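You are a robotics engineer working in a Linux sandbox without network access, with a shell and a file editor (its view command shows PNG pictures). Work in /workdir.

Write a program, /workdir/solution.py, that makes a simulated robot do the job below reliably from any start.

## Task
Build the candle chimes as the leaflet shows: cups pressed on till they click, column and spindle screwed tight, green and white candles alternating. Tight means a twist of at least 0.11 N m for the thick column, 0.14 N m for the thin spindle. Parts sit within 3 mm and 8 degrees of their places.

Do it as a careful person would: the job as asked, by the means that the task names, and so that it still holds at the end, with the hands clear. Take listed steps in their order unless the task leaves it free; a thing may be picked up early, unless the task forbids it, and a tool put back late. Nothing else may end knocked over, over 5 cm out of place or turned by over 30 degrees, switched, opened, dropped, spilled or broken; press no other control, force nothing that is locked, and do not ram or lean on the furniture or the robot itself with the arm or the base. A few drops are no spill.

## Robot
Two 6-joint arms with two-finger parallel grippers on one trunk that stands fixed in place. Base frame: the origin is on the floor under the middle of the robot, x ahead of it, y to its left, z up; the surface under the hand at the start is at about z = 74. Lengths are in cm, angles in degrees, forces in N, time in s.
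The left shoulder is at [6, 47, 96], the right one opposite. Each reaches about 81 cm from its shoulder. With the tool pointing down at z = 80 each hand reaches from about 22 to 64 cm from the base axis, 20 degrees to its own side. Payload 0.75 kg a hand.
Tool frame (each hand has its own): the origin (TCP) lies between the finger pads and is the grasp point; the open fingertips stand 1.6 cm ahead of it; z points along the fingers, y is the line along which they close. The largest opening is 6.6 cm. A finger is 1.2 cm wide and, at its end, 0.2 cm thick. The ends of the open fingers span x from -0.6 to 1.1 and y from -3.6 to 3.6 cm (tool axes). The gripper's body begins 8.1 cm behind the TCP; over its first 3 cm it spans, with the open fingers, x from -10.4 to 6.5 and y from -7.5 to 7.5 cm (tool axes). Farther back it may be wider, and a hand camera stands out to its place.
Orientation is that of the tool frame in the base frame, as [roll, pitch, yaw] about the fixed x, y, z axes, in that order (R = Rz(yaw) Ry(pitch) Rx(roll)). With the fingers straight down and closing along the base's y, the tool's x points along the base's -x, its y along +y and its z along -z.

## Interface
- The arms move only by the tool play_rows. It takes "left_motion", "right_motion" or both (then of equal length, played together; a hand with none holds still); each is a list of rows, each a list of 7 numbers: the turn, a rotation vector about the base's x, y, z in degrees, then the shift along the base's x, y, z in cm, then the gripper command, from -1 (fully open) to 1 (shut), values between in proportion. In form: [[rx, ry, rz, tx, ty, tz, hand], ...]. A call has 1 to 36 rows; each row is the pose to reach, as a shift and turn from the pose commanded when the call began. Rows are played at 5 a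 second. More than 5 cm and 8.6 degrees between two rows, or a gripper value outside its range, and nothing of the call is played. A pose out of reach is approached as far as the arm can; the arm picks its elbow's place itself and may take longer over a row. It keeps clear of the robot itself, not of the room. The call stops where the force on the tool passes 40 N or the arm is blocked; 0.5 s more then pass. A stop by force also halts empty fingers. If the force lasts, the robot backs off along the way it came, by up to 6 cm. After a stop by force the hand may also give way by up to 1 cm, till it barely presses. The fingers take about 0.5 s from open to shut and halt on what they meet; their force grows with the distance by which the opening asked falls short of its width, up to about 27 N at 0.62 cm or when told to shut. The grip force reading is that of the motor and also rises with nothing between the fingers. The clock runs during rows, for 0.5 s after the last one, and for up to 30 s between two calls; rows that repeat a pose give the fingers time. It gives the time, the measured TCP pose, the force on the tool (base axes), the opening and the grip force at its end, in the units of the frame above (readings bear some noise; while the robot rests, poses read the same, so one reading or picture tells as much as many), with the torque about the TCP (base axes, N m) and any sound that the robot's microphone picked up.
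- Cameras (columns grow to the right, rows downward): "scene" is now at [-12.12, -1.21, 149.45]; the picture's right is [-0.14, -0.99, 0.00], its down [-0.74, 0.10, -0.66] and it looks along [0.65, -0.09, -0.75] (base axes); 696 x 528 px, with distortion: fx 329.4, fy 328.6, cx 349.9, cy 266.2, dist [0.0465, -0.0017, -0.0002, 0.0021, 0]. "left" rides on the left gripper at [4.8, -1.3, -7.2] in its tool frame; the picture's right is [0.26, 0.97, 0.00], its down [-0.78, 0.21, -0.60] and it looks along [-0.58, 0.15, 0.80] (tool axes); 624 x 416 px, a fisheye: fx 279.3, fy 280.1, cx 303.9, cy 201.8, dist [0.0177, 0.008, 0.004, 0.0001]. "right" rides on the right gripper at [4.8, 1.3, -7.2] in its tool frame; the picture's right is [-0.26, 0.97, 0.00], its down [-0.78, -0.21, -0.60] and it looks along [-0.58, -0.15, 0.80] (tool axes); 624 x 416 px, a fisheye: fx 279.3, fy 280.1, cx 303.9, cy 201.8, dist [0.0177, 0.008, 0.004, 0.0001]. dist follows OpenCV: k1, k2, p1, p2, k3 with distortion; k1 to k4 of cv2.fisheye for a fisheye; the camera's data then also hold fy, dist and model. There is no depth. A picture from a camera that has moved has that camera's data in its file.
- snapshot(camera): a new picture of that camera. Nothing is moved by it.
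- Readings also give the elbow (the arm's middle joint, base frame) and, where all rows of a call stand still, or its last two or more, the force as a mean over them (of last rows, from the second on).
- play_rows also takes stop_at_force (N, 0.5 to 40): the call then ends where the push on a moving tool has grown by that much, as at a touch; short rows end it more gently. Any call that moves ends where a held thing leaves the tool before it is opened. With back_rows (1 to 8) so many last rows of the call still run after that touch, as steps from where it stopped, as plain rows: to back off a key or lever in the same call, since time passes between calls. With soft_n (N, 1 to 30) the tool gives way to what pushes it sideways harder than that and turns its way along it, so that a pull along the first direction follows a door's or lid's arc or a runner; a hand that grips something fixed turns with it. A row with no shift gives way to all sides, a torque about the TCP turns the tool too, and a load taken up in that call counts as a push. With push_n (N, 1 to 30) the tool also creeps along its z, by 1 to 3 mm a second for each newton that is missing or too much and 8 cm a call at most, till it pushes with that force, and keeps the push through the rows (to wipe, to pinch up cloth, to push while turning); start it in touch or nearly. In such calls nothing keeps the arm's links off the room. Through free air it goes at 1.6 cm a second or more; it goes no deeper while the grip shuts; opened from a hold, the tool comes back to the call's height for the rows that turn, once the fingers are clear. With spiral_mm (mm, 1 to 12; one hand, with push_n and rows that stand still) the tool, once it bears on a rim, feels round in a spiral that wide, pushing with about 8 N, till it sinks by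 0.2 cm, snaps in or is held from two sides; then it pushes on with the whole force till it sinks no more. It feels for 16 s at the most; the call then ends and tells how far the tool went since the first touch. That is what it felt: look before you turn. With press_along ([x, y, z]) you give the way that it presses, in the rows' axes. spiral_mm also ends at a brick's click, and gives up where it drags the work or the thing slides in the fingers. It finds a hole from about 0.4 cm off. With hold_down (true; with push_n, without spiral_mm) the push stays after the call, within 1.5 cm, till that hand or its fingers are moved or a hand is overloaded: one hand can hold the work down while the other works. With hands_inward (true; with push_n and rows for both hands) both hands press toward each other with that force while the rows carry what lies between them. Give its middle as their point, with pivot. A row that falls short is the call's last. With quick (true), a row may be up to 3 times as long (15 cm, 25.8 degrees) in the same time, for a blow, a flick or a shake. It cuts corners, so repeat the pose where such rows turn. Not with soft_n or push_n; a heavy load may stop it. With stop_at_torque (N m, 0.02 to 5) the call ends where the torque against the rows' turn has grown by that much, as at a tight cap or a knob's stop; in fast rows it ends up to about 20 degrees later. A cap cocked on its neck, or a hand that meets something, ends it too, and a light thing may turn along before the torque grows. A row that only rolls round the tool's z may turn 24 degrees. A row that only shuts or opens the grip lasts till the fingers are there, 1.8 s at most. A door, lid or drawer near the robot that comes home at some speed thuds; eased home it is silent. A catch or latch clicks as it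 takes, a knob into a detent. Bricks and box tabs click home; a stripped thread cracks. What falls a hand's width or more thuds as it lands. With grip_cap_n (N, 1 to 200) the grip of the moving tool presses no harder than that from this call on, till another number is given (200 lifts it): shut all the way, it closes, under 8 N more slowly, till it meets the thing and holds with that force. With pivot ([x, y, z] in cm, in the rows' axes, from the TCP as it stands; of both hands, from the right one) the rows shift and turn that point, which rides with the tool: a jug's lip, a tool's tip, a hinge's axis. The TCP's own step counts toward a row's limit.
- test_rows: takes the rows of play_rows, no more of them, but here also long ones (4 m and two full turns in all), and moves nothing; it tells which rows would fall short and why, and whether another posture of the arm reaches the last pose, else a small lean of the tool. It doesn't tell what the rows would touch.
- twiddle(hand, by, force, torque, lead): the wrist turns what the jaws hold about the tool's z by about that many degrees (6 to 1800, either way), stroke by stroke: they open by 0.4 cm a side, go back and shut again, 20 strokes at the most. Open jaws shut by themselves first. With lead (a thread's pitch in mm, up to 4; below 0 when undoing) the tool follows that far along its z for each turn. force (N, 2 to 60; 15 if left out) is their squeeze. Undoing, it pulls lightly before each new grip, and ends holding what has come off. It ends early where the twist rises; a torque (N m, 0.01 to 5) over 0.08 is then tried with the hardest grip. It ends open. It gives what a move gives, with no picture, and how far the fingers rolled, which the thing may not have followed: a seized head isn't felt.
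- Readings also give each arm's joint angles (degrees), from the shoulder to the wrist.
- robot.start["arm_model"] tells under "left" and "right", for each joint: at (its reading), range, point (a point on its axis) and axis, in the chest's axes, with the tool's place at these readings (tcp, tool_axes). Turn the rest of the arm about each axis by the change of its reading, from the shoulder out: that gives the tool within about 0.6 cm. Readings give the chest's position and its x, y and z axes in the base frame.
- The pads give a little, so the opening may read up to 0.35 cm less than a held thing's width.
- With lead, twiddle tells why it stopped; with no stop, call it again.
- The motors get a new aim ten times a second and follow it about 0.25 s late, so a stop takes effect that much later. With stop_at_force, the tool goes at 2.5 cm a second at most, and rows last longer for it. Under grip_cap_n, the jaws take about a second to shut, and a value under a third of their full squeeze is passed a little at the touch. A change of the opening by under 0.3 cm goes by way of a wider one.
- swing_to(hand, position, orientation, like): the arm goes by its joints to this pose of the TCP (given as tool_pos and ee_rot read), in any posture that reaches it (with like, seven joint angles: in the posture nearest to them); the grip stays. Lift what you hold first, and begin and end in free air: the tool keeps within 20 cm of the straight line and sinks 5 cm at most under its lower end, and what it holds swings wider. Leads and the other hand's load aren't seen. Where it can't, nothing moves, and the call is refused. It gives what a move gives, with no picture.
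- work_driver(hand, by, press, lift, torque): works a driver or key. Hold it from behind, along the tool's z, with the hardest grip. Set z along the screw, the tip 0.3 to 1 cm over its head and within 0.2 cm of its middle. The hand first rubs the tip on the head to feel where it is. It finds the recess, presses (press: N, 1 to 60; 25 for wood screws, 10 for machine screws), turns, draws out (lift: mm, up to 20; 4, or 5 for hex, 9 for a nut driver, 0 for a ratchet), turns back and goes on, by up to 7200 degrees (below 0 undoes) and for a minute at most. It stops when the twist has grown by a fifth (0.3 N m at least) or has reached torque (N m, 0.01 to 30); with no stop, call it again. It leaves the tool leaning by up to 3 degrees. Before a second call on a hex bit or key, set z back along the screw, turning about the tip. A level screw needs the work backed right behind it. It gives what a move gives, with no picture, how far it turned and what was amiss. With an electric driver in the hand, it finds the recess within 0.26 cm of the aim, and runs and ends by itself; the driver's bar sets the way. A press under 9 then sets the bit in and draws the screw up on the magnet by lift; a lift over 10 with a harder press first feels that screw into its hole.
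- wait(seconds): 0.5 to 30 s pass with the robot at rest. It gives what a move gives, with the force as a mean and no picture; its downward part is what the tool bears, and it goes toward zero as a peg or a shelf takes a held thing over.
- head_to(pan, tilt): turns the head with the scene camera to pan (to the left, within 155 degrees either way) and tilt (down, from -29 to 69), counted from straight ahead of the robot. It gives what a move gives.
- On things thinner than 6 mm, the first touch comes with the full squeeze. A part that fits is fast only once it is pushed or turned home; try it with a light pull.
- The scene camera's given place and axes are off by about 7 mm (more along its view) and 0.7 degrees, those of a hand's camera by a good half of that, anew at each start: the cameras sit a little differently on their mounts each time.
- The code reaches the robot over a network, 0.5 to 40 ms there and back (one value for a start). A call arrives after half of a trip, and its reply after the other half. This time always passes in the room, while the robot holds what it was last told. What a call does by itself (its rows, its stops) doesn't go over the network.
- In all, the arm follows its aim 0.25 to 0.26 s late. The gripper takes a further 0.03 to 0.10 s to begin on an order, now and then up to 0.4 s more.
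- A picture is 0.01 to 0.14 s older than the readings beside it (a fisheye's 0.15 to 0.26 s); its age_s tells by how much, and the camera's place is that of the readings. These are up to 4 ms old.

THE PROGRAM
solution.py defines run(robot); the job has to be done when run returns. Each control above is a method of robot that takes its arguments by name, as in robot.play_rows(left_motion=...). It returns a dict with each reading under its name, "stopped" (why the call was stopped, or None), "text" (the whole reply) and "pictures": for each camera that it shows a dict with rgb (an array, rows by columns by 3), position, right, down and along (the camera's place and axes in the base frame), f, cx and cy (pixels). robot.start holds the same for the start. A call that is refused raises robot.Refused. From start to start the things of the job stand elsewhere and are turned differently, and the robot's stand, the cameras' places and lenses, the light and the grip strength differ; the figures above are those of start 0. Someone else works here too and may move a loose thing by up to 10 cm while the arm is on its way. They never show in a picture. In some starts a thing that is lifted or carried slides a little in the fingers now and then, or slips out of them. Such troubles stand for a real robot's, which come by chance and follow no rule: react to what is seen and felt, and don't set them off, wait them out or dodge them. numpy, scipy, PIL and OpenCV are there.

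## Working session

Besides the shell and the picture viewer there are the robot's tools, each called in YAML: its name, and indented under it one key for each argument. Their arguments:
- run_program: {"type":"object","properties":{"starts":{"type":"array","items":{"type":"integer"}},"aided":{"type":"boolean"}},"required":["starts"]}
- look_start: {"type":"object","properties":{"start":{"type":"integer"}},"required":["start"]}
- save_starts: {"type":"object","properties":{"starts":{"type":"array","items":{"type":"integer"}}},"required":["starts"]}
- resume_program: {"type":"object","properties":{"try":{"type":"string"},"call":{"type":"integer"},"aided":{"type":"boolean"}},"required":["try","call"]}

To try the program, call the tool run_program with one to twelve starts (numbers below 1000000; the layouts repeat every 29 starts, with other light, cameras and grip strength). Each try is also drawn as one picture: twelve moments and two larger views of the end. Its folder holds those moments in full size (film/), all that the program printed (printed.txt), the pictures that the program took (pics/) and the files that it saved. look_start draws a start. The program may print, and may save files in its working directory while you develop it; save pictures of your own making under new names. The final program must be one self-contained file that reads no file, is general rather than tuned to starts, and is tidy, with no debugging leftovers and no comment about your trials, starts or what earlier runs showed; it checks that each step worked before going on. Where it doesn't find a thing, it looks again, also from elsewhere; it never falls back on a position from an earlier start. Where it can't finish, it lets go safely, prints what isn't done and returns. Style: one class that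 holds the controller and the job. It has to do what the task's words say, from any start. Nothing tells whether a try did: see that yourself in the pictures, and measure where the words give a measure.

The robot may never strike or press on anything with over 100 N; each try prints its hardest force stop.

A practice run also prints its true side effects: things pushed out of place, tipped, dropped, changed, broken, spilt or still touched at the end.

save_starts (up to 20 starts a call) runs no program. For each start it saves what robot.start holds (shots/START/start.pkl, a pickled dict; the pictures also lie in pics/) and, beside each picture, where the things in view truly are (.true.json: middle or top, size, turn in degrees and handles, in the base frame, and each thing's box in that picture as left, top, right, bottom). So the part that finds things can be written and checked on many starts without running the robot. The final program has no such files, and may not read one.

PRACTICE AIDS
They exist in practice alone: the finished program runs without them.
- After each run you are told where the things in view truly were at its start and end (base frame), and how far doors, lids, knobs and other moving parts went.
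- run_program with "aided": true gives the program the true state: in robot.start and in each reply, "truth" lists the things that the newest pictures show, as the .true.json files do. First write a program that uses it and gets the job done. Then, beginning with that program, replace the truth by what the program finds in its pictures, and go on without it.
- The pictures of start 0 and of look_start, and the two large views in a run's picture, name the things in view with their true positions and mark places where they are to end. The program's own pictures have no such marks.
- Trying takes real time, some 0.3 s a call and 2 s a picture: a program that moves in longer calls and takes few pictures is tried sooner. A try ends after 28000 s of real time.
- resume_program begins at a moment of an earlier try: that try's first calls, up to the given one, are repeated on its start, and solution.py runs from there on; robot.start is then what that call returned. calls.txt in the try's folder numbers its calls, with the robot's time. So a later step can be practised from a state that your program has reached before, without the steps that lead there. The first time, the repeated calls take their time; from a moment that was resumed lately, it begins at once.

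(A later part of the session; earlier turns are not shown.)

run_program:
  starts: [216,217,218,219,220,221,222,223,224,225,226,227]
  aided: true

```text
start 216: the program ran to its end; ended at 985 s after 561 calls; force stops 0; side effects: none; picture: runs/063_start216/film.png
truly, at the start (base frame, cm): chimes foot middle [54.2, -5.2, 75.1], turned 17.0 degrees; green chime candle middle [56.9, 31.2, 77.6], turned -93.0 degrees; white chime candle middle [56.7, 26.2, 77.6], turned -93.0 degrees; green chime candle middle [56.4, 21.2, 77.6], turned -93.0 degrees; white chime candle middle [56.2, 16.2, 77.6], turned -93.0 degrees; bell bar middle [31.0, -6.6, 74.9], turned -100.0 degrees; bell middle [58.2, -18.8, 75.3], turned 3.0 degrees; bell middle [37.4, -33.1, 75.3], turned 18.0 degrees; fan wheel middle [42.8, -49.3, 75.7], turned -102.0 degrees; clover striker middle [55.6, -29.3, 79.0], turned -102.0 degrees; clover striker middle [54.3, -35.2, 79.0], turned -102.0 degrees; candle cup middle [37.3, -11.2, 75.4], turned 127.0 degrees; candle cup middle [43.8, 13.0, 75.4], turned -81.0 degrees; candle cup middle [37.2, 27.7, 75.4], turned 138.0 degrees; candle cup middle [40.6, -4.6, 75.4], turned 91.0 degrees; thick column middle [38.4, 19.7, 77.8], turned 125.0 degrees
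truly, at the end (base frame, cm): chimes foot middle [34.5, 1.2, 75.1], turned 3.0 degrees; green chime candle middle [30.5, 4.7, 79.2], turned 18.0 degrees; white chime candle middle [38.0, 5.1, 79.2], turned 23.0 degrees; green chime candle middle [38.4, -2.2, 79.2], turned 153.0 degrees; white chime candle middle [31.0, -2.8, 79.2], turned -72.0 degrees; bell bar middle [34.4, 1.2, 82.5], turned 96.0 degrees; bell middle [33.9, 5.6, 83.6], turned 54.0 degrees; bell middle [34.9, -3.3, 83.6], turned 68.0 degrees; fan wheel middle [34.4, 1.2, 90.3], turned 1.0 degrees; clover striker middle [41.2, 1.3, 87.8], turned -87.0 degrees; clover striker middle [27.5, 1.1, 87.8], turned -89.0 degrees; candle cup middle [31.0, -2.7, 76.2], turned 131.0 degrees; candle cup middle [38.4, -2.3, 76.2], turned -75.0 degrees; candle cup middle [30.5, 4.6, 76.2], turned 101.0 degrees; candle cup middle [37.9, 5.1, 76.2], turned 71.0 degrees; thick column middle [34.5, 1.2, 79.2], turned -76.0 degrees
561 The chimes are built.
558:striker 561:clear_hands [0.35, 0.28] cpu 130

start 217: the program ran to its end; ended at 1173 s after 707 calls; force stops 0; side effects: none; picture: runs/063_start217/film.png
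truly, at the start (base frame, cm): chimes foot middle [45.1, -2.2, 75.1], turned -164.0 degrees; green chime candle middle [60.0, 34.4, 77.6], turned -105.0 degrees; white chime candle middle [58.7, 29.6, 77.6], turned -105.0 degrees; green chime candle middle [57.4, 24.8, 77.6], turned -105.0 degrees; white chime candle middle [56.1, 19.9, 77.6], turned -105.0 degrees; bell bar middle [33.3, -26.3, 75.6], turned -154.0 degrees; bell middle [30.7, -18.5, 75.3], turned -116.0 degrees; bell middle [30.4, -7.4, 75.3], turned -126.0 degrees; fan wheel middle [63.7, -39.7, 75.7], turned -96.0 degrees; clover striker middle [54.5, -20.5, 79.0], turned -80.0 degrees; clover striker middle [55.5, -26.5, 79.0], turned -80.0 degrees; candle cup middle [37.4, 15.9, 75.4], turned 175.0 degrees; candle cup middle [58.8, -1.8, 75.4], turned -74.0 degrees; candle cup middle [40.3, 28.3, 75.4], turned 67.0 degrees; candle cup middle [30.1, 33.5, 75.4], turned -73.0 degrees; thick column middle [49.3, 33.2, 77.8], turned -109.0 degrees
truly, at the end (base frame, cm): chimes foot middle [34.5, 2.2, 75.1], turned -166.0 degrees; green chime candle middle [29.9, 4.8, 79.2], turned -1.0 degrees; white chime candle middle [37.2, 6.6, 79.2], turned 45.0 degrees; green chime candle middle [38.9, -0.5, 79.2], turned 89.0 degrees; white chime candle middle [31.8, -2.3, 79.2], turned -106.0 degrees; bell bar middle [34.4, 2.1, 82.5], turned 107.0 degrees; bell middle [35.7, -2.2, 83.6], turned -117.0 degrees; bell middle [33.1, 6.4, 83.6], turned -110.0 degrees; fan wheel middle [34.4, 2.1, 90.3], turned 14.0 degrees; clover striker middle [41.1, 3.8, 87.8], turned -76.0 degrees; clover striker middle [27.6, 0.5, 87.8], turned -75.0 degrees; candle cup middle [31.8, -2.3, 76.2], turned 158.0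 degrees; candle cup middle [38.9, -0.5, 76.2], turned -24.0 degrees; candle cup middle [30.0, 4.8, 76.2], turned 49.0 degrees; candle cup middle [37.1, 6.6, 76.2], turned -90.0 degrees; thick column middle [34.5, 2.2, 79.2], turned 5.0 degrees
123 cup 1 is not where it was.
633 striker 1 has not gone onto its seat.
649 striker 1 has not gone onto its seat.
707 The chimes are built.
704:striker 707:clear_hands [0.24, 0.37] cpu 176

start 218: the program ran to its end; ended at 1070 s after 646 calls; force stops 0; side effects: none; picture: runs/063_start218/film.png
truly, at the start (base frame, cm): chimes foot middle [50.7, -1.3, 75.1], turned -18.0 degrees; green chime candle middle [53.3, 29.9, 77.6], turned -80.0 degrees; white chime candle middle [54.2, 25.0, 77.6], turned -80.0 degrees; green chime candle middle [55.1, 20.1, 77.6], turned -80.0 degrees; white chime candle middle [56.0, 15.2, 77.6], turned -80.0 degrees; bell bar middle [45.5, -43.8, 74.9], turned -113.0 degrees; bell middle [30.4, -21.4, 75.3], turned 152.0 degrees; bell middle [55.8, -37.5, 75.3], turned -14.0 degrees; fan wheel middle [32.4, -43.5, 75.7], turned 177.0 degrees; clover striker middle [46.4, -17.1, 79.0], turned -73.0 degrees; clover striker middle [48.1, -22.9, 79.0], turned -73.0 degrees; candle cup middle [30.0, -27.8, 75.4], turned -110.0 degrees; candle cup middle [37.3, 17.5, 75.4], turned 177.0 degrees; candle cup middle [31.0, -2.8, 75.4], turned 177.0 degrees; candle cup middle [33.8, 25.5, 75.4], turned 62.0 degrees; thick column middle [37.2, 7.6, 77.8], turned -29.0 degrees
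truly, at the end (base frame, cm): chimes foot middle [30.8, 1.0, 75.1], turned -23.0 degrees; green chime candle middle [35.6, 3.0, 79.2], turned 82.0 degrees; white chime candle middle [28.7, 5.9, 79.2], turned -143.0 degrees; green chime candle middle [25.9, -0.9, 79.2], turned -37.0 degrees; white chime candle middle [32.7, -3.9, 79.2], turned -53.0 degrees; bell bar middle [30.8, 1.1, 82.5], turned -20.0 degrees; bell middle [35.0, -0.5, 83.6], turned 161.0 degrees; bell middle [26.5, 2.6, 83.6], turned -124.0 degrees; fan wheel middle [30.7, 1.0, 90.3], turned -111.0 degrees; clover striker middle [28.2, -5.5, 87.8], turned -21.0 degrees; clover striker middle [33.2, 7.4, 87.8], turned -22.0 degrees; candle cup middle [28.8, 5.8, 76.2], turned -74.0 degrees; candle cup middle [25.9, -1.0, 76.2], turned 152.0 degrees; candle cup middle [32.7, -3.8, 76.2], turned 104.0 degrees; candle cup middle [35.6, 3.0, 76.2], turned 32.0 degrees; thick column middle [30.8, 1.0, 79.2], turned 87.0 degrees
609 striker 1 has not gone onto its seat.
646 The chimes are built.
643:striker 646:clear_hands [0.29, 0.28] cpu 148

start 219: the program ran to its end; ended at 1148 s after 622 calls; force stops 0; side effects: none; picture: runs/063_start219/film.png
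truly, at the start (base frame, cm): chimes foot middle [37.7, -7.5, 75.1], turned 170.0 degrees; green chime candle middle [62.7, 21.3, 77.6], turned -91.0 degrees; white chime candle middle [62.6, 16.3, 77.6], turned -91.0 degrees; green chime candle middle [62.5, 11.3, 77.6], turned -91.0 degrees; white chime candle middle [62.4, 6.3, 77.6], turned -91.0 degrees; bell bar middle [24.3, -23.1, 74.9], turned -104.0 degrees; bell middle [62.3, -6.8, 75.3], turned 38.0 degrees; bell middle [34.0, -31.8, 75.3], turned -130.0 degrees; fan wheel middle [54.8, -52.1, 75.7], turned 128.0 degrees; clover striker middle [49.7, -29.1, 79.0], turned -58.0 degrees; clover striker middle [52.9, -34.4, 79.0], turned -58.0 degrees; candle cup middle [33.9, 7.6, 75.4], turned -13.0 degrees; candle cup middle [34.7, 19.0, 75.4], turned 56.0 degrees; candle cup middle [48.1, 25.9, 75.4], turned -26.0 degrees; candle cup middle [47.7, 11.9, 75.4], turned -54.0 degrees; thick column middle [42.9, 34.3, 77.8], turned -114.0 degrees
truly, at the end (base frame, cm): chimes foot middle [31.6, 1.5, 75.1], turned 167.0 degrees; green chime candle middle [28.7, 5.9, 79.2], turned -73.0 degrees; white chime candle middle [36.0, 4.3, 79.2], turned 123.0 degrees; green chime candle middle [34.4, -3.0, 79.2], turned 137.0 degrees; white chime candle middle [27.2, -1.4, 79.2], turned -58.0 degrees; bell bar middle [31.7, 1.5, 82.5], turned 80.0 degrees; bell middle [32.5, 5.8, 83.6], turned 32.0 degrees; bell middle [30.9, -2.9, 83.6], turned -99.0 degrees; fan wheel middle [31.6, 1.5, 90.3], turned 168.0 degrees; clover striker middle [38.3, 0.1, 87.8], turned 80.0 degrees; clover striker middle [24.9, 2.9, 87.8], turned 78.0 degrees; candle cup middle [28.8, 5.9, 76.2], turned 8.0 degrees; candle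 cup middle [27.2, -1.3, 76.2], turned 26.0 degrees; candle cup middle [36.0, 4.3, 76.2], turned -51.0 degrees; candle cup middle [34.4, -2.9, 76.2], turned -83.0 degrees; thick column middle [31.6, 1.5, 79.2], turned -38.0 degrees
379 bell 2 has left the fingers.
622 The chimes are built.
619:striker 622:clear_hands [0.33, 0.38] cpu 175

start 220: the program ran to its end; ended at 1237 s after 722 calls; force stops 0; side effects: none; picture: runs/063_start220/film.png
truly, at the start (base frame, cm): chimes foot middle [43.4, -4.6, 75.1], turned -98.0 degrees; green chime candle middle [48.5, 33.7, 77.6], turned -112.0 degrees; white chime candle middle [46.7, 29.1, 77.6], turned -112.0 degrees; green chime candle middle [44.8, 24.5, 77.6], turned -112.0 degrees; white chime candle middle [43.0, 19.8, 77.6], turned -112.0 degrees; bell bar middle [31.1, -35.9, 74.9], turned 103.0 degrees; bell middle [45.9, -31.4, 75.3], turned -83.0 degrees; bell middle [58.1, -6.6, 75.3], turned -127.0 degrees; fan wheel middle [45.9, -51.0, 75.7], turned 174.0 degrees; clover striker middle [51.4, -18.7, 79.0], turned -75.0 degrees; clover striker middle [52.9, -24.6, 79.0], turned -75.0 degrees; candle cup middle [26.6, -9.9, 75.4], turned 107.0 degrees; candle cup middle [57.1, 0.3, 75.4], turned -152.0 degrees; candle cup middle [24.7, 17.8, 75.4], turned 126.0 degrees; candle cup middle [33.6, 11.7, 75.4], turned 38.0 degrees; thick column middle [54.5, 35.1, 77.8], turned -167.0 degrees
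truly, at the end (base frame, cm): chimes foot middle [30.6, 2.5, 75.1], turned -101.0 degrees; green chime candle middle [27.6, 6.8, 79.2], turned 48.0 degrees; green chime candle middle [33.5, -1.9, 79.2], turned -26.0 degrees; white chime candle middle [26.2, -0.5, 79.2], turned 33.0 degrees; bell bar middle [30.5, 2.4, 82.5], turned 82.0 degrees; bell middle [31.1, 6.9, 83.6], turned -120.0 degrees; bell middle [29.9, -2.0, 83.6], turned -106.0 degrees; fan wheel middle [30.6, 2.5, 90.3], turned -15.0 degrees; clover striker middle [24.0, 4.2, 87.8], turned -106.0 degrees; clover striker middle [37.3, 0.6, 87.8], turned 77.0 degrees; candle cup middle [33.5, -1.9, 76.2], turned 95.0 degrees; candle cup middle [27.7, 6.8, 76.2], turned 41.0 degrees; candle cup middle [34.9, 5.4, 76.2], turned 130.0 degrees; candle cup middle [26.2, -0.4, 76.2], turned 26.0 degrees; thick column middle [30.6, 2.5, 79.2], turned 59.0 degrees; thin spindle middle [30.6, 2.5, 86.5], turned -132.0 degrees
589 striker 2 has not gone onto its seat.
606 striker 2 has not gone onto its seat.
623 striker 2 has not gone onto its seat.
665 striker 1 has not gone onto its seat.
680 striker 1 has not gone onto its seat.
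722 The chimes are built.
719:striker 722:clear_hands [0.29, 0.27] cpu 189

start 221: the program ran to its end; ended at 985 s after 574 calls; force stops 0; side effects: none; picture: runs/063_start221/film.png
truly, at the start (base frame, cm): chimes foot middle [33.2, -5.0, 75.1], turned -56.0 degrees; green chime candle middle [41.4, 27.7, 77.6], turned -112.0 degrees; white chime candle middle [39.5, 23.0, 77.6], turned -112.0 degrees; green chime candle middle [37.6, 18.4, 77.6], turned -112.0 degrees; white chime candle middle [35.8, 13.8, 77.6], turned -112.0 degrees; bell bar middle [35.2, -34.7, 76.0], turned 148.0 degrees; bell middle [26.1, -31.4, 75.3], turned -82.0 degrees; bell middle [23.3, -46.2, 75.3], turned -164.0 degrees; fan wheel middle [42.5, -55.1, 75.7], turned 84.0 degrees; clover striker middle [49.0, -16.8, 79.0], turned -84.0 degrees; clover striker middle [49.6, -22.8, 79.0], turned -84.0 degrees; candle cup middle [52.5, 26.7, 75.4], turned -18.0 degrees; candle cup middle [50.8, 39.7, 75.4], turned 127.0 degrees; candle cup middle [29.4, 11.6, 75.4], turned 150.0 degrees; candle cup middle [21.3, 12.1, 75.4], turned 22.0 degrees; thick column middle [56.4, 17.0, 77.8], turned -156.0 degrees
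truly, at the end (base frame, cm): chimes foot middle [30.3, 0.9, 75.1], turned -64.0 degrees; green chime candle middle [25.3, 2.5, 79.2], turned 101.0 degrees; white chime candle middle [32.0, 5.8, 79.2], turned -19.0 degrees; green chime candle middle [35.3, -0.8, 79.2], turned 11.0 degrees; white chime candle middle [28.6, -4.0, 79.2], turned 176.0 degrees; bell bar middle [30.4, 0.9, 82.5], turned 119.0 degrees; bell middle [32.6, -3.0, 83.6], turned -113.0 degrees; bell middle [28.2, 4.9, 83.6], turned 0.0 degrees; fan wheel middle [30.3, 0.8, 90.3], turned -154.0 degrees; clover striker middle [36.5, 3.8, 87.8], turned -62.0 degrees; clover striker middle [24.1, -2.1, 87.8], turned -65.0 degrees; candle cup middle [25.4, 2.6, 76.2], turned -129.0 degrees; candle cup middle [32.0, 5.8, 76.2], turned 63.0 degrees; candle cup middle [35.3, -0.8, 76.2], turned 170.0 degrees; candle cup middle [28.6, -4.1, 76.2], turned 124.0 degrees; thick column middle [30.3, 0.9, 79.2], turned 105.0 degrees
50 cup 4 has shifted.
72 cup 4 is not where it was.
160 column 1 has not gone onto its seat.
164 foot 1 is not where it was.
463 candle 3 has not gone onto its seat.
574 The chimes are built.
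571:striker 574:clear_hands [0.27, 0.48] cpu 145

start 222: the program ran to its end; ended at 1178 s after 671 calls; force stops 0; side effects: none; picture: runs/063_start222/film.png
truly, at the start (base frame, cm): chimes foot middle [57.3, -4.1, 75.1], turned -87.0 degrees; green chime candle middle [67.8, 27.2, 77.6], turned -119.0 degrees; white chime candle middle [65.4, 22.8, 77.6], turned -119.0 degrees; green chime candle middle [63.0, 18.4, 77.6], turned -119.0 degrees; white chime candle middle [60.6, 14.0, 77.6], turned -119.0 degrees; bell bar middle [45.3, -44.6, 74.9], turned 33.0 degrees; bell middle [36.4, -31.7, 75.3], turned 128.0 degrees; bell middle [37.4, -20.6, 75.3], turned 93.0 degrees; fan wheel middle [59.4, -46.7, 75.7], turned 94.0 degrees; clover striker middle [59.7, -23.5, 79.0], turned -66.0 degrees; clover striker middle [62.1, -29.1, 79.0], turned -66.0 degrees; candle cup middle [62.9, 36.8, 75.4], turned 166.0 degrees; candle cup middle [35.9, 17.6, 75.4], turned 116.0 degrees; candle cup middle [44.0, 4.5, 75.4], turned 179.0 degrees; candle cup middle [52.0, 13.1, 75.4], turned -35.0 degrees; thick column middle [51.0, 20.8, 77.8], turned 166.0 degrees
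truly, at the end (base frame, cm): chimes foot middle [37.9, 5.0, 75.1], turned -88.0 degrees; green chime candle middle [34.1, 8.5, 79.2], turned -74.0 degrees; white chime candle middle [41.5, 8.8, 79.2], turned 92.0 degrees; green chime candle middle [41.8, 1.3, 79.2], turned 122.0 degrees; white chime candle middle [34.3, 1.2, 79.2], turned -104.0 degrees; bell bar middle [38.0, 4.9, 82.5], turned 95.0 degrees; bell middle [37.7, 9.4, 83.6], turned 102.0 degrees; bell middle [38.4, 0.5, 83.6], turned 83.0 degrees; fan wheel middle [38.0, 5.0, 90.3], turned -166.0 degrees; clover striker middle [44.6, 6.7, 87.8], turned -77.0 degrees; clover striker middle [31.3, 3.4, 87.8], turned 104.0 degrees; candle cup middle [41.5, 8.8, 76.2], turned 114.0 degrees; candle cup middle [34.4, 1.2, 76.2], turned 101.0 degrees; candle cup middle [34.1, 8.6, 76.2], turned 175.0 degrees; candle cup middle [41.7, 1.4, 76.2], turned -64.0 degrees; thick column middle [37.9, 5.0, 79.2], turned -62.0 degrees
357 bell 2 is not where it was.
522 wheel 1 has not gone onto its seat.
534 wheel 1 has not gone onto its seat.
548 wheel 1 has not gone onto its seat.
558 wheel 1 has not gone onto its seat.
671 The chimes are built.
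668:striker 671:clear_hands [0.29, 0.24] cpu 168

start 223: the program ran to its end; ended at 1061 s after 589 calls; force stops 0; side effects: none; picture: runs/063_start223/film.png
truly, at the start (base frame, cm): chimes foot middle [45.6, 7.4, 75.1], turned -79.0 degrees; green chime candle middle [49.1, 37.3, 77.6], turned -94.0 degrees; white chime candle middle [48.7, 32.3, 77.6], turned -94.0 degrees; green chime candle middle [48.4, 27.4, 77.6], turned -94.0 degrees; white chime candle middle [48.1, 22.4, 77.6], turned -94.0 degrees; bell bar middle [64.2, 5.7, 74.9], turned -143.0 degrees; bell middle [28.1, -4.9, 75.3], turned 62.0 degrees; bell middle [42.9, -35.4, 75.3], turned -124.0 degrees; fan wheel middle [64.6, -33.4, 75.7], turned 109.0 degrees; clover striker middle [53.8, -7.8, 79.0], turned -64.0 degrees; clover striker middle [56.4, -13.3, 79.0], turned -64.0 degrees; candle cup middle [63.3, 44.5, 75.4], turned -47.0 degrees; candle cup middle [37.9, 32.3, 75.4], turned -5.0 degrees; candle cup middle [59.4, 31.7, 75.4], turned -121.0 degrees; candle cup middle [56.1, 25.9, 75.4], turned 124.0 degrees; thick column middle [41.5, 44.1, 77.8], turned 15.0 degrees
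truly, at the end (base frame, cm): chimes foot middle [33.5, 5.3, 75.1], turned -78.0 degrees; green chime candle middle [37.9, 2.5, 79.2], turned -3.0 degrees; white chime candle middle [30.7, 0.9, 79.2], turned 56.0 degrees; green chime candle middle [29.2, 8.1, 79.2], turned 102.0 degrees; white chime candle middle [36.4, 9.7, 79.2], turned 117.0 degrees; bell bar middle [33.5, 5.4, 82.5], turned -75.0 degrees; bell middle [34.7, 1.1, 83.6], turned 152.0 degrees; bell middle [32.4, 9.7, 83.6], turned -34.0 degrees; fan wheel middle [33.6, 5.3, 90.3], turned -170.0 degrees; clover striker middle [40.3, 6.6, 87.8], turned -80.0 degrees; clover striker middle [26.7, 4.1, 87.8], turned -79.0 degrees; candle cup middle [30.7, 0.9, 76.2], turned -109.0 degrees; candle cup middle [36.4, 9.7, 76.2], turned -35.0 degrees; candle cup middle [37.9, 2.5, 76.2], turned -149.0 degrees; candle cup middle [29.1, 8.1, 76.2], turned 93.0 degrees; thick column middle [33.5, 5.3, 79.2], turned 113.0 degrees
580 striker 2 has shifted.
589 The chimes are built.
586:striker 589:clear_hands [0.3, 0.27] cpu 141

start 224: the program ran to its end; ended at 1050 s after 615 calls; force stops 0; side effects: none; picture: runs/063_start224/film.png
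truly, at the start (base frame, cm): chimes foot middle [44.0, -17.6, 75.1], turned 62.0 degrees; green chime candle middle [42.6, 11.6, 77.6], turned -82.0 degrees; white chime candle middle [43.3, 6.6, 77.6], turned -82.0 degrees; green chime candle middle [44.0, 1.7, 77.6], turned -82.0 degrees; white chime candle middle [44.7, -3.3, 77.6], turned -82.0 degrees; bell bar middle [27.0, -41.9, 75.6], turned 159.0 degrees; bell middle [28.5, -56.6, 75.3], turned -89.0 degrees; bell middle [28.3, -50.1, 75.3], turned -19.0 degrees; fan wheel middle [55.8, -57.2, 75.7], turned -20.0 degrees; clover striker middle [50.0, -34.2, 79.0], turned -106.0 degrees; clover striker middle [48.3, -40.1, 79.0], turned -106.0 degrees; candle cup middle [28.8, 23.3, 75.4], turned -95.0 degrees; candle cup middle [53.1, -0.9, 75.4], turned 45.0 degrees; candle cup middle [21.9, -11.6, 75.4], turned 71.0 degrees; candle cup middle [25.8, 4.3, 75.4], turned -91.0 degrees; thick column middle [37.0, 24.6, 77.8], turned -86.0 degrees
truly, at the end (base frame, cm): chimes foot middle [27.8, -1.3, 75.1], turned 51.0 degrees; green chime candle middle [33.0, -0.8, 79.2], turned 111.0 degrees; white chime candle middle [27.3, 3.8, 79.2], turned -159.0 degrees; green chime candle middle [22.6, -1.9, 79.2], turned -24.0 degrees; white chime candle middle [28.3, -6.5, 79.2], turned -54.0 degrees; bell bar middle [27.9, -1.3, 82.5], turned 144.0 degrees; bell middle [24.2, 1.4, 83.6], turned 175.0 degrees; bell middle [31.5, -3.9, 83.6], turned 24.0 degrees; fan wheel middle [27.8, -1.4, 90.3], turned 51.0 degrees; clover striker middle [32.1, 4.0, 87.8], turned 140.0 degrees; clover striker middle [23.5, -6.8, 87.8], turned -37.0 degrees; candle cup middle [22.6, -1.9, 76.2], turned 120.0 degrees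; candle cup middle [33.0, -0.8, 76.2], turned 50.0 degrees; candle cup middle [27.3, 3.9, 76.2], turned 121.0 degrees; candle cup middle [28.3, -6.5, 76.2], turned -99.0 degrees; thick column middle [27.8, -1.3, 79.2], turned 132.0 degrees
75 foot 1 is not where it was.
615 The chimes are built.
612:striker 615:clear_hands [0.25, 0.25] cpu 149

start 225: the program ran to its end; ended at 1018 s after 608 calls; force stops 0; side effects: none; picture: runs/063_start225/film.png
truly, at the start (base frame, cm): chimes foot middle [48.2, -11.4, 75.1], turned -167.0 degrees; green chime candle middle [46.7, 22.0, 77.6], turned -127.0 degrees; white chime candle middle [43.7, 18.0, 77.6], turned -127.0 degrees; green chime candle middle [40.8, 13.9, 77.6], turned -127.0 degrees; white chime candle middle [37.8, 9.9, 77.6], turned -127.0 degrees; bell bar middle [23.0, -40.5, 74.9], turned 99.0 degrees; bell middle [24.1, -22.3, 75.3], turned -111.0 degrees; bell middle [30.8, -44.9, 75.3], turned -11.0 degrees; fan wheel middle [52.4, -50.5, 75.7], turned -173.0 degrees; clover striker middle [57.3, -27.9, 79.0], turned -106.0 degrees; clover striker middle [55.5, -33.8, 79.0], turned -106.0 degrees; candle cup middle [32.7, -0.5, 75.4], turned 122.0 degrees; candle cup middle [62.2, 27.4, 75.4], turned 113.0 degrees; candle cup middle [52.2, 21.0, 75.4], turned -96.0 degrees; candle cup middle [30.9, 22.1, 75.4], turned 41.0 degrees; thick column middle [27.7, 14.7, 77.8], turned -34.0 degrees
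truly, at the end (base frame, cm): chimes foot middle [30.0, 0.6, 75.1], turned -165.0 degrees; green chime candle middle [25.4, 3.2, 79.2], turned 0.0 degrees; white chime candle middle [32.6, 5.1, 79.2], turned -29.0 degrees; green chime candle middle [34.6, -2.0, 79.2], turned 137.0 degrees; white chime candle middle [27.4, -4.0, 79.2], turned 150.0 degrees; bell bar middle [30.0, 0.5, 82.5], turned 109.0 degrees; bell middle [31.4, -3.7, 83.6], turned -139.0 degrees; bell middle [28.6, 4.8, 83.6], turned -174.0 degrees; fan wheel middle [30.0, 0.6, 90.3], turned 11.0 degrees; clover striker middle [36.7, 1.8, 87.8], turned -78.0 degrees; clover striker middle [23.2, -0.7, 87.8], turned -80.0 degrees; candle cup middle [27.4, -3.9, 76.2], turned 130.0 degrees; candle cup middle [32.6, 5.1, 76.2], turned 100.0 degrees; candle cup middle [25.4, 3.2, 76.2], turned -127.0 degrees; candle cup middle [34.5, -2.0, 76.2], turned 25.0 degrees; thick column middle [30.0, 0.6, 79.2], turned -117.0 degrees
453 candle 3 has not gone onto its seat.
608 The chimes are built.
605:striker 608:clear_hands [0.26, 0.36] cpu 154

start 226: the program ran to its end; ended at 1263 s after 616 calls; force stops 0; side effects: none; picture: runs/063_start226/film.png
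truly, at the start (base frame, cm): chimes foot middle [25.4, 19.8, 75.1], turned -27.0 degrees; green chime candle middle [50.0, 38.1, 77.6], turned -81.0 degrees; white chime candle middle [50.8, 33.2, 77.6], turned -81.0 degrees; green chime candle middle [51.6, 28.3, 77.6], turned -81.0 degrees; white chime candle middle [52.4, 23.3, 77.6], turned -81.0 degrees; bell bar middle [27.8, -7.7, 74.9], turned 5.0 degrees; bell middle [22.3, -34.5, 75.3], turned 53.0 degrees; bell middle [31.6, -29.0, 75.3], turned 30.0 degrees; fan wheel middle [49.8, -33.9, 75.7], turned -163.0 degrees; clover striker middle [49.0, -5.2, 79.0], turned -72.0 degrees; clover striker middle [50.7, -11.0, 79.0], turned -72.0 degrees; candle cup middle [27.1, 3.0, 75.4], turned 169.0 degrees; candle cup middle [44.0, 36.6, 75.4], turned 149.0 degrees; candle cup middle [24.8, 41.9, 75.4], turned -96.0 degrees; candle cup middle [42.9, 21.3, 75.4], turned -47.0 degrees; thick column middle [21.9, 35.0, 77.8], turned 45.0 degrees
truly, at the end (base frame, cm): chimes foot middle [30.3, 2.4, 75.1], turned -30.0 degrees; green chime candle middle [25.2, 1.0, 79.2], turned 1.0 degrees; white chime candle middle [31.6, -2.6, 79.2], turned -179.0 degrees; green chime candle middle [35.3, 3.8, 79.2], turned -90.0 degrees; white chime candle middle [28.8, 7.4, 79.2], turned -104.0 degrees; bell bar middle [30.3, 2.4, 82.5], turned -27.0 degrees; bell middle [34.4, 0.4, 83.6], turned -5.0 degrees; bell middle [26.3, 4.5, 83.6], turned -132.0 degrees; fan wheel middle [30.2, 2.4, 90.3], turned -118.0 degrees; clover striker middle [27.0, -3.8, 87.8], turned -30.0 degrees; clover striker middle [33.5, 8.4, 87.8], turned 151.0 degrees; candle cup middle [35.3, 3.8, 76.2], turned 162.0 degrees; candle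 cup middle [25.2, 1.0, 76.2], turned 90.0 degrees; candle cup middle [31.7, -2.7, 76.2], turned -64.0 degrees; candle cup middle [28.9, 7.4, 76.2], turned -77.0 degrees; thick column middle [30.3, 2.4, 79.2], turned -40.0 degrees
349 bell 1 is not where it was.
616 The chimes are built.
613:striker 616:clear_hands [0.4, 0.29] cpu 239

start 227: the program ran to its end; ended at 1048 s after 602 calls; force stops 0; side effects: none; picture: runs/063_start227/film.png
truly, at the start (base frame, cm): chimes foot middle [52.1, 3.0, 75.1], turned 167.0 degrees; green chime candle middle [55.2, 30.9, 77.6], turned -91.0 degrees; white chime candle middle [55.1, 25.9, 77.6], turned -91.0 degrees; green chime candle middle [55.1, 20.9, 77.6], turned -91.0 degrees; white chime candle middle [55.0, 15.9, 77.6], turned -91.0 degrees; bell bar middle [62.8, -34.6, 74.9], turned -47.0 degrees; bell middle [35.3, -15.6, 75.3], turned 164.0 degrees; bell middle [36.7, -7.3, 75.3], turned 63.0 degrees; fan wheel middle [47.9, -43.9, 75.7], turned -64.0 degrees; clover striker middle [51.7, -20.1, 79.0], turned -54.0 degrees; clover striker middle [55.3, -25.0, 79.0], turned -54.0 degrees; candle cup middle [44.8, 17.2, 75.4], turned -120.0 degrees; candle cup middle [38.3, 28.9, 75.4], turned -69.0 degrees; candle cup middle [35.1, 22.8, 75.4], turned -84.0 degrees; candle cup middle [34.6, 7.6, 75.4], turned 36.0 degrees; thick column middle [58.1, 38.0, 77.8], turned 71.0 degrees
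truly, at the end (base frame, cm): chimes foot middle [33.2, 6.3, 75.1], turned 166.0 degrees; green chime candle middle [35.9, 1.8, 79.2], turned 106.0 degrees; white chime candle middle [28.7, 3.6, 79.2], turned -15.0 degrees; green chime candle middle [30.5, 10.7, 79.2], turned -60.0 degrees; white chime candle middle [37.7, 9.1, 79.2], turned 75.0 degrees; bell bar middle [33.1, 6.3, 82.5], turned 79.0 degrees; bell middle [32.3, 1.9, 83.6], turned -177.0 degrees; bell middle [34.0, 10.6, 83.6], turned 38.0 degrees; fan wheel middle [33.1, 6.3, 90.3], turned -15.0 degrees; clover striker middle [39.7, 4.6, 87.8], turned 77.0 degrees; clover striker middle [26.5, 8.1, 87.8], turned 76.0 degrees; candle cup middle [37.7, 9.0, 76.2], turned -144.0 degrees; candle cup middle [28.7, 3.6, 76.2], turned -97.0 degrees; candle cup middle [30.5, 10.8, 76.2], turned -99.0 degrees; candle cup middle [35.9, 1.8, 76.2], turned 7.0 degrees; thick column middle [33.2, 6.3, 79.2], turned 107.0 degrees
602 The chimes are built.
599:striker 602:clear_hands [0.29, 0.25] cpu 140
```

```bash
cd /workdir; cat dev/lg.sh; sh dev/lg.sh 063_start222 505 570 'wheel|spindle' 200 | head -70
```

```text
# lg.sh run from to [pattern]
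awk -v a=$2 -v b=$3 '$1+0>=a && $1+0<=b' /workdir/runs/$1*/log.txt | grep -E "${4:-##|>>}" | sed -E 's/ +/ /g; s/\[ /[/g' | cut -c1-${5:-190}
510 fit ok sc 0.64 sur 11.3 vis 0.84 d 11 [-0.11 -0.01 4.42 0.05 -0.14 0.02] wheel 1 est [60.02 -46.55 78.31] yaw 98.3 lean 0.9 | true [59.2, -47.0, 78.4] 98.0 1
510 ## lower wheel 1 on spindle 1 t=882
512 fit ok sc 0.73 sur 0.0 vis 0.84 d 11 [0.06 -0.12 0.22 0.01 0.01 -0. ] wheel 1 est [38.05 5.27 94.68] yaw -177.6 lean 0.3 | true [37.8, 5.1, 94.6] -178.0 0
514 fit ok sc 0.72 sur 0.0 vis 0.84 d 11 [-0.04 -0.02 0.01 -0. 0. -0. ] wheel 1 est [38.31 5.14 93.23] yaw -178.2 lean 0.6 | true [38.1, 5.0, 93.2] -179.0 0
514 fit BAD sc 0.31 sur 0.1 vis 0.07 d 19 [0.02 -0.01 0.05 0.01 -0. -0.01] spindle 1 est [38.25 5.21 86.47] yaw 92.0 lean 0.1
520 fit ok sc 0.67 sur 8.9 vis 0.84 d 11 [-3.69 0.89 1.55 -0.04 -0.17 0.02] wheel 1 est [38.29 5.3 92.25] yaw -176.3 lean 3.0 | true [38.0, 5.2, 92.2] -177.0 3
520 fit ok sc 0.53 sur 0.2 vis 0.07 d 18 [0.03 0.05 0.12 0.02 -0. -0. ] spindle 1 est [38.26 5.2 86.47] yaw 92.1 lean 0.1
522 fit ok sc 0.67 sur 0.1 vis 0.84 d 11 [-0.85 0.32 0.33 -0.01 -0.04 0.01] wheel 1 est [38.18 5.21 93.33] yaw -175.7 lean 4.2 | true [37.9, 5.1, 93.3] -176.0 4
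522 fit BAD sc 0.22 sur 0.1 vis 0.04 d 19 [0.02 0.02 0.11 0.01 -0. -0. ] spindle 1 est [38.25 5.21 86.47] yaw 92.0 lean 0.1
522 ## SAY Trying again: wheel 1 has not gone onto its seat.
522 ## lower wheel 1 on spindle 1 t=901
524 fit ok sc 0.71 sur 0.0 vis 0.84 d 11 [0.02 0.02 0.01 -0. 0. 0. ] wheel 1 est [38.22 5.29 94.42] yaw -177.9 lean 0.0 | true [38.0, 5.2, 94.3] -178.0 0
526 fit ok sc 0.70 sur 0.0 vis 0.84 d 11 [-0.02 0.01 -0. -0. -0. -0. ] wheel 1 est [38.29 5.28 93.17] yaw -177.8 lean 0.2 | true [38.0, 5.2, 93.1] -178.0 0
526 fit ok sc 0.47 sur 0.3 vis 0.04 d 19 [0.03 0.07 0.25 0.03 -0. -0.01] spindle 1 est [38.3 5.22 86.47] yaw 92.3 lean 0.1
529 fit ok sc 0.67 sur 2.9 vis 0.84 d 11 [-2.46 0.93 0.4 -0.05 -0.11 0.01] wheel 1 est [38.32 5.27 92.29] yaw -177.2 lean 2.0 | true [38.1, 5.1, 92.2] -178.0 2
529 fit ok sc 0.50 sur 0.0 vis 0.06 d 18 [0.01 0.01 0.02 0. -0. -0. ] spindle 1 est [38.29 5.21 86.47] yaw 92.2 lean 0.1
531 fit ok sc 0.67 sur 0.0 vis 0.85 d 11 [-0.28 0.13 0.08 -0.01 -0.01 0. ] wheel 1 est [38.4 5.2 93.58] yaw -177.1 lean 2.1 | true [38.2, 5.1, 93.5] -178.0 2
531 fit ok sc 0.46 sur 0.0 vis 0.06 d 19 [-0. -0.01 0.02 0. -0. -0. ] spindle 1 est [38.28 5.21 86.47] yaw 92.1 lean 0.1
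534 fit ok sc 0.50 sur 0.6 vis 1.00 d 22 [0.02 0.05 0.01 0.03 0.01 0.02] spindle 1 est [38.2 5.17 86.47] yaw 91.9 lean 0.1
534 ## SAY Trying again: wheel 1 has not gone onto its seat.
536 ## lower wheel 1 on spindle 1 t=928
539 fit ok sc 0.68 sur 0.0 vis 0.85 d 11 [0.03 0.02 0.06 -0. -0.01 0.01] wheel 1 est [38.18 5.29 94.5 ] yaw -178.5 lean 0.4 | true [37.9, 5.2, 94.4] -179.0 1
541 fit ok sc 0.69 sur 0.0 vis 0.84 d 11 [0.02 -0.05 -0. -0. 0. 0. ] wheel 1 est [38.2 5.28 93.17] yaw -179.0 lean 0.3 | true [38.0, 5.2, 93.1] -179.0 0
546 fit ok sc 0.65 sur 6.2 vis 0.87 d 11 [-3.63 1.57 0.13 -0.07 -0.17 0.02] wheel 1 est [38.38 5.37 92.39] yaw -178.1 lean 3.2 | true [38.1, 5.2, 92.3] -179.0 3
546 fit ok sc 0.48 sur 0.0 vis 0.05 d 17 [0.01 0.03 0.11 0.01 -0. 0. ] spindle 1 est [38.26 5.21 86.47] yaw 92.0 lean 0.1
548 fit ok sc 0.65 sur 0.2 vis 0.87 d 11 [-1.2 0.56 0.03 -0.02 -0.06 0.01] wheel 1 est [38.3 5.29 93.28] yaw -177.9 lean 4.5 | true [38.1, 5.2, 93.2] -178.0 4
548 ## SAY Trying again: wheel 1 has not gone onto its seat.
548 ## lower wheel 1 on spindle 1 t=949
550 fit ok sc 0.64 sur 0.0 vis 0.87 d 11 [0. 0.03 0. -0. -0. -0. ] wheel 1 est [38.25 5.39 94.34] yaw -177.6 lean 0.1 | true [38.0, 5.3, 94.3] -178.0 0
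552 fit ok sc 0.65 sur 0.0 vis 0.87 d 11 [-0.04 0.01 0.04 0. 0. -0. ] wheel 1 est [38.15 5.35 93.19] yaw -177.3 lean 0.4 | true [37.9, 5.2, 93.1] -178.0 0
556 fit ok sc 0.65 sur 3.6 vis 0.87 d 11 [-2.95 0.7 0.02 -0.04 -0.13 0.01] wheel 1 est [38.35 5.37 92.44] yaw -177.7 lean 2.2 | true [38.1, 5.3, 92.4] -178.0 2
558 fit ok sc 0.64 sur 0.1 vis 0.87 d 11 [-0.73 0.1 -0.05 -0.01 -0.03 -0.01] wheel 1 est [38.32 5.39 93.5 ] yaw -177.7 lean 3.0 | true [38.1, 5.3, 93.5] -178.0 3
558 ## SAY Trying again: wheel 1 has not gone onto its seat.
558 ## lower wheel 1 on spindle 1 t=959
560 fit ok sc 0.67 sur 0.0 vis 0.87 d 11 [0.15 0.03 -0. 0. 0. 0.01] wheel 1 est [38.3 5.16 94.39] yaw -177.8 lean 0.1 | true [38.1, 5.1, 94.3] -178.0 0
562 fit ok sc 0.63 sur 0.0 vis 0.87 d 11 [-0.05 0.03 -0.01 -0. -0. -0. ] wheel 1 est [38.24 5.11 93.07] yaw -178.3 lean 0.3 | true [38.0, 5.0, 93.0] -179.0 0
564 fit ok sc 0.67 sur 0.8 vis 0.88 d 11 [-0.92 0.8 0.03 -0.03 -0.05 0.02] wheel 1 est [38.33 5.15 92.22] yaw -178.3 lean 0.8 | true [38.1, 5.0, 92.1] -179.0 1
564 fit ok sc 0.46 sur 0.4 vis 0.04 d 16 [0.03 0.01 0.87 0.08 -0. -0. ] spindle 1 est [38.34 5.21 86.47] yaw 92.7 lean 0.1
566 fit ok sc 0.67 sur 0.0 vis 0.88 d 11 [-0.11 0.12 0. -0. -0. 0. ] wheel 1 est [38.24 5.18 93.41] yaw -178.3 lean 1.2 | true [38.0, 5.1, 93.4] -179.0 1
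569 fit ok sc 0.51 sur 0.7 vis 1.00 d 21 [-0.02 0.06 0.01 -0.01 -0.06 -0.04] spindle 1 est [38.29 5.38 86.47] yaw 91.7 lean 0.1
569 ## SAY Trying again: wheel 1 has not gone onto its seat.
```

```bash
cd /workdir; sh dev/lg.sh 063_start222 570 680 'wheel 1 est|##' 200 | sed -E 's/\[[^]]*\] wheel/wheel/' | cut -c1-130 | head -70
```

```text
571 ## lower wheel 1 on spindle 1 t=983
574 fit ok sc 0.65 sur 0.0 vis 0.88 d 11 wheel 1 est [38.35 5.54 94.57] yaw -178.3 lean 0.2 | true [38.1, 5.4, 94.5] -179.0 0
576 fit ok sc 0.67 sur 0.0 vis 0.88 d 11 wheel 1 est [38.39 5.45 93.2 ] yaw -178.1 lean 0.3 | true [38.1, 5.4, 93.1] -179.0 0
580 fit ok sc 0.66 sur 0.0 vis 0.88 d 11 wheel 1 est [38.4 5.68 92.58] yaw -177.8 lean 0.9 | true [38.1, 5.6, 92.5] -178.0 1
582 fit ok sc 0.64 sur 0.0 vis 0.88 d 11 wheel 1 est [38.31 5.68 93.29] yaw -178.0 lean 0.7 | true [38.1, 5.6, 93.2] -178.0 1
582 ## SAY Trying again: wheel 1 has not gone onto its seat.
582 ## lower wheel 1 on spindle 1 t=1002
584 fit ok sc 0.67 sur 0.0 vis 0.88 d 11 wheel 1 est [38.13 5.03 94.56] yaw -132.8 lean 0.9 | true [37.8, 5.0, 94.5] -133.0 1
586 fit ok sc 0.67 sur 0.0 vis 0.88 d 11 wheel 1 est [38.11 5.1 93.09] yaw -133.0 lean 0.4 | true [37.8, 5.0, 93.0] -134.0 0
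591 fit ok sc 0.65 sur 0.0 vis 0.88 d 11 wheel 1 est [38.18 5.06 91.59] yaw -134.3 lean 0.4 | true [37.9, 4.9, 91.5] -135.0 0
593 fit ok sc 0.66 sur 0.0 vis 0.88 d 11 wheel 1 est [38.18 5.05 90.38] yaw -133.9 lean 0.3 | true [37.9, 5.0, 90.3] -134.0 0
593 ## lowered True [-0.12 0.02 0.1 ] F [-4.3, -7.0, 6.0] [45.07 44.55 60.28 47.06 67.43 -85.98] t=1016
597 fit ok sc 0.75 sur 1.2 vis 0.71 d 13 wheel 1 est [38.23 5.09 90.36] yaw -133.5 lean 0.2 | true [37.9, 5.0, 90.3] -134.0 0
597 ## left wheel 1 est [38.24 5.09 90.33] yaw -133.5 lean 0.2 | true [37.9, 5.0, 90.3] -134.0 0 t=1020
597 ## take right striker 1 tilt 40 w 2.4 [23.61 36.25 90.09 3.19 17.97 -5.77] t=1020
604 ## taken 2.35 [-0.29 -0.06 -0.5 -0.06 0.02 -0.18] t=1033
606 ## picked 2.35 [-0.26 -0.76 0.16 -0.14 0.04 -0.14] t=1036
606 ## lower striker 1 on wheel 1 t=1036
610 fit ok sc 0.78 sur 0.8 vis 0.10 d 13 wheel 1 est [38.24 5.14 90.34] yaw -133.2 lean 0.3 | true [37.9, 5.0, 90.3] -134.0 0
616 fit ok sc 0.81 sur 0.1 vis 0.14 d 12 wheel 1 est [38.25 5.14 90.34] yaw -133.1 lean 0.3 | true [37.9, 5.0, 90.3] -134.0 0
618 fit ok sc 0.86 sur 1.3 vis 0.17 d 10 wheel 1 est [38.22 5.12 90.34] yaw -133.1 lean 0.4 | true [37.9, 5.0, 90.3] -134.0 0
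620 fit ok sc 0.71 sur 7.4 vis 0.39 d 6 wheel 1 est [38.2 5.13 90.36] yaw -132.7 lean 0.2 | true [37.9, 5.0, 90.3] -133.0 1
620 ## lowered True [-0.12 -0.02 -0.09] F [-4.1, -6.4, 2.2] [59.81 45.99 54.88 -15.29 43.19 20.93] t=1056
624 fit ok sc 0.74 sur 2.1 vis 0.29 d 10 wheel 1 est [38.27 5.19 90.36] yaw -132.4 lean 2.9 | true [38.0, 5.0, 90.3] -133.0 3
624 ## left [0.01 0. -0.03] striker 1 est [42.79 10.13 87.49] yaw 136.8 lean 3.3 | true [42.5, 9.9, 87.5] -44.0 3 t=1060
624 ## take right striker 2 tilt 37 w 0.46 [29.95 61.96 38.19 -38.85 85.09 97.6 ] t=1060
630 ## taken 0.44 [-0.33 -0.5 -0.55 -0.16 0. 0.05] t=1074
632 ## picked 0.44 [-1.79 -2.07 -2.14 -0.39 0.01 0.06] t=1076
632 ## lower striker 2 on wheel 1 t=1076
635 fit ok sc 0.73 sur 2.7 vis 0.86 d 19 wheel 1 est [38.22 5.17 90.35] yaw -132.4 lean 3.4 | true [38.0, 5.0, 90.3] -133.0 3
637 fit ok sc 0.74 sur 14.7 vis 0.90 d 18 wheel 1 est [38.22 5.18 90.37] yaw -132.5 lean 3.4 | true [38.0, 5.0, 90.3] -133.0 3
643 fit BAD sc 0.77 sur 41.0 vis 0.95 d 17 wheel 1 est [38.22 5.18 90.37] yaw -132.4 lean 3.4 | true [37.9, 5.0, 90.3] -133.0 1
643 fit ok sc 0.76 sur 2.0 vis 0.95 d 17 wheel 1 est [38.17 5.06 90.31] yaw -132.1 lean 0.9 | true [37.9, 5.0, 90.3] -133.0 1
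645 fit ok sc 0.72 sur 6.0 vis 0.97 d 16 wheel 1 est [38.19 5.07 90.32] yaw -133.0 lean 0.4 | true [38.0, 5.0, 90.3] -134.0 0
647 fit ok sc 0.67 sur 3.0 vis 0.94 d 14 wheel 1 est [38.21 5.08 90.31] yaw -132.9 lean 0.2 | true [38.0, 5.0, 90.3] -134.0 0
647 ## lowered True [-0.12 -0.18 0.24] F [3.7, 3.3, 5.7] [47.09 41.44 60.48 34.11 83.63 -97.58] t=1106
651 fit ok sc 0.73 sur 0.5 vis 0.95 d 16 wheel 1 est [38.19 5.09 90.33] yaw -133.0 lean 0.0 | true [38.0, 5.0, 90.3] -134.0 0
651 ## left [0.01 0.02 0.04] striker 2 est [33.59 0.05 87.9 ] yaw -45.6 lean 0.6 | true [33.2, 0.1, 87.8] 138.0 0 t=1110
651 ## true_up wheel 1 est [38.19 5.08 90.33] yaw -132.9 lean 0.1 | true [38.0, 5.0, 90.3] -134.0 0 striker 2 est [33.59 0.05 87.9
651 ## take left striker 2 tilt 0 w 0.46 [60.16 43.46 49.57 -0.41 87.13 14.02] t=1110
654 fit ok sc 0.73 sur 4.9 vis 0.95 d 17 wheel 1 est [38.24 5.13 90.31] yaw -133.1 lean 0.1 | true [38.0, 5.0, 90.3] -134.0 0
656 fit ok sc 0.68 sur 2.5 vis 0.88 d 14 wheel 1 est [38.24 5.14 90.31] yaw -133.1 lean 0.1 | true [38.0, 5.0, 90.3] -134.0 0
658 ## taken 0.44 [-0.05 -0.18 -0.1 -0.15 -0. 0.16] t=1138
663 fit ok sc 0.69 sur 2.7 vis 0.92 d 16 wheel 1 est [38.24 5.16 90.3 ] yaw -165.6 lean 0.1 | true [38.0, 5.0, 90.3] -166.0 0
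663 ## left [0.03 0.01 -0.03] striker 2 est [31.6 3.48 87.81] yaw -74.0 lean 0.5 | true [31.3, 3.4, 87.8] 104.0 0 t=1146
663 ## true_up wheel 1 est [38.24 5.16 90.3 ] yaw -165.6 lean 0.1 | true [38.0, 5.0, 90.3] -166.0 0 striker 2 est [31.6 3.48 87.81
663 ## true_up wheel 1 est [38.24 5.16 90.3 ] yaw -165.6 lean 0.1 | true [38.0, 5.0, 90.3] -166.0 0 striker 1 est [44.86 6.88 87.7
665 fit ok sc 0.50 sur 2.0 vis 0.78 d 19 wheel 1 est [38.27 5.19 90.3 ] yaw -165.9 lean 0.1 | true [38.0, 5.0, 90.3] -166.0 0
668 fit ok sc 0.53 sur 2.4 vis 0.87 d 18 wheel 1 est [38.28 5.21 90.31] yaw -165.6 lean 0.2 | true [38.0, 5.0, 90.3] -166.0 0
671 ## SAY The chimes are built.
```

```bash
cd /workdir; sh dev/lg.sh 063_start222 560 680 'foot 1 est|spindle 1 est|bar 1 est' 200 | sed -E 's/\[[^]]*\] (foot|spin|bar)/\1/' | cut -c1-130 | awk 'NR%2==0' | head -40
```

```text
562 fit ok sc 0.36 sur 1.5 vis 0.24 d 18 bar 1 est [38.35 5.17 82.47] yaw 95.0 lean 0.4 | true [38.0, 4.9, 82.5] 95.0 0
564 fit ok sc 0.46 sur 0.4 vis 0.04 d 16 spindle 1 est [38.34 5.21 86.47] yaw 92.7 lean 0.1
569 fit ok sc 0.36 sur 4.6 vis 0.64 d 26 foot 1 est [38.3 5.47 75.1 ] yaw 91.7 lean 0.0 | true [37.9, 5.0, 75.1] -88.0 0
569 fit ok sc 0.51 sur 0.7 vis 1.00 d 21 spindle 1 est [38.29 5.38 86.47] yaw 91.7 lean 0.1
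576 fit BAD sc 0.19 sur 0.7 vis 0.21 d 18 bar 1 est [38.35 5.27 82.47] yaw 95.1 lean 0.4 | true [38.0, 4.9, 82.5] 95.0 0
582 fit ok sc 0.46 sur 1.1 vis 0.20 d 17 bar 1 est [38.36 5.15 82.47] yaw 94.7 lean 0.4 | true [38.0, 4.9, 82.5] 95.0 0
593 fit ok sc 0.60 sur 1.9 vis 0.01 d 22 foot 1 est [38.21 5.17 75.1 ] yaw 91.3 lean 0.0 | true [37.9, 5.0, 75.1] -88.0 0
597 fit ok sc 0.50 sur 0.6 vis 0.05 d 18 spindle 1 est [38.23 5.14 86.47] yaw 91.7 lean 0.1
635 fit BAD sc 0.26 sur 0.1 vis 0.04 d 25 bar 1 est [38.23 5.12 82.47] yaw 95.1 lean 0.4 | true [38.0, 4.9, 82.5] 95.0 0
637 fit BAD sc 0.31 sur 1.4 vis 0.02 d 31 foot 1 est [38.16 5.14 75.1 ] yaw 92.1 lean 0.0 | true [37.9, 5.0, 75.1] -88.0 0
637 fit ok sc 0.55 sur 0.8 vis 0.21 d 23 spindle 1 est [38.18 5.17 86.47] yaw 92.1 lean 0.1
643 fit BAD sc 0.33 sur 0.1 vis 0.04 d 23 bar 1 est [38.25 5.14 82.47] yaw 95.3 lean 0.4 | true [38.0, 4.9, 82.5] 95.0 0
643 fit ok sc 0.62 sur 1.1 vis 0.03 d 29 foot 1 est [38.2 5.24 75.1 ] yaw 108.5 lean 0.0 | true [37.9, 5.0, 75.1] -88.0 0
645 fit BAD sc 0.15 sur 0.2 vis 0.11 d 22 bar 1 est [38.31 5.2 82.47] yaw 111.3 lean 0.4 | true [38.0, 4.9, 82.5] 95.0 0
647 fit BAD sc 0.29 sur 2.6 vis 0.32 d 25 foot 1 est [38.16 5.13 75.1 ] yaw 107.5 lean 0.0 | true [37.9, 5.0, 75.1] -88.0 0
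647 fit ok sc 0.57 sur 1.4 vis 0.45 d 18 spindle 1 est [38.16 5.16 86.47] yaw 107.4 lean 0.1
651 fit BAD sc 0.29 sur 0.7 vis 0.19 d 21 bar 1 est [38.23 5.16 82.47] yaw 111.1 lean 0.4 | true [38.0, 4.9, 82.5] 95.0 0
654 fit ok sc 0.38 sur 5.5 vis 0.38 d 31 foot 1 est [38.2 5.15 75.1 ] yaw 104.6 lean 0.0 | true [37.9, 5.0, 75.1] -88.0 0
654 fit ok sc 0.47 sur 0.1 vis 0.21 d 23 spindle 1 est [38.2 5.16 86.47] yaw 104.7 lean 0.1
656 fit BAD sc 0.19 sur 0.1 vis 0.27 d 20 bar 1 est [38.29 5.16 82.47] yaw 106.8 lean 0.4 | true [38.0, 4.9, 82.5] 95.0 0
663 fit ok sc 0.44 sur 0.2 vis 0.35 d 30 foot 1 est [38.23 5.14 75.1 ] yaw 105.0 lean 0.0 | true [37.9, 5.0, 75.1] -88.0 0
663 fit BAD sc 0.25 sur 0.0 vis 0.20 d 22 spindle 1 est [38.21 5.18 86.47] yaw 105.1 lean 0.1
665 fit ok sc 0.57 sur 6.5 vis 0.90 d 22 bar 1 est [38.38 5.17 82.47] yaw 95.4 lean 0.4 | true [38.0, 4.9, 82.5] 95.0 0
668 fit ok sc 0.36 sur 7.0 vis 0.71 d 24 foot 1 est [38.26 5.17 75.1 ] yaw 92.8 lean 0.0 | true [37.9, 5.0, 75.1] -88.0 0
668 fit ok sc 0.55 sur 0.2 vis 0.62 d 20 spindle 1 est [38.25 5.18 86.47] yaw 92.8 lean 0.1
```

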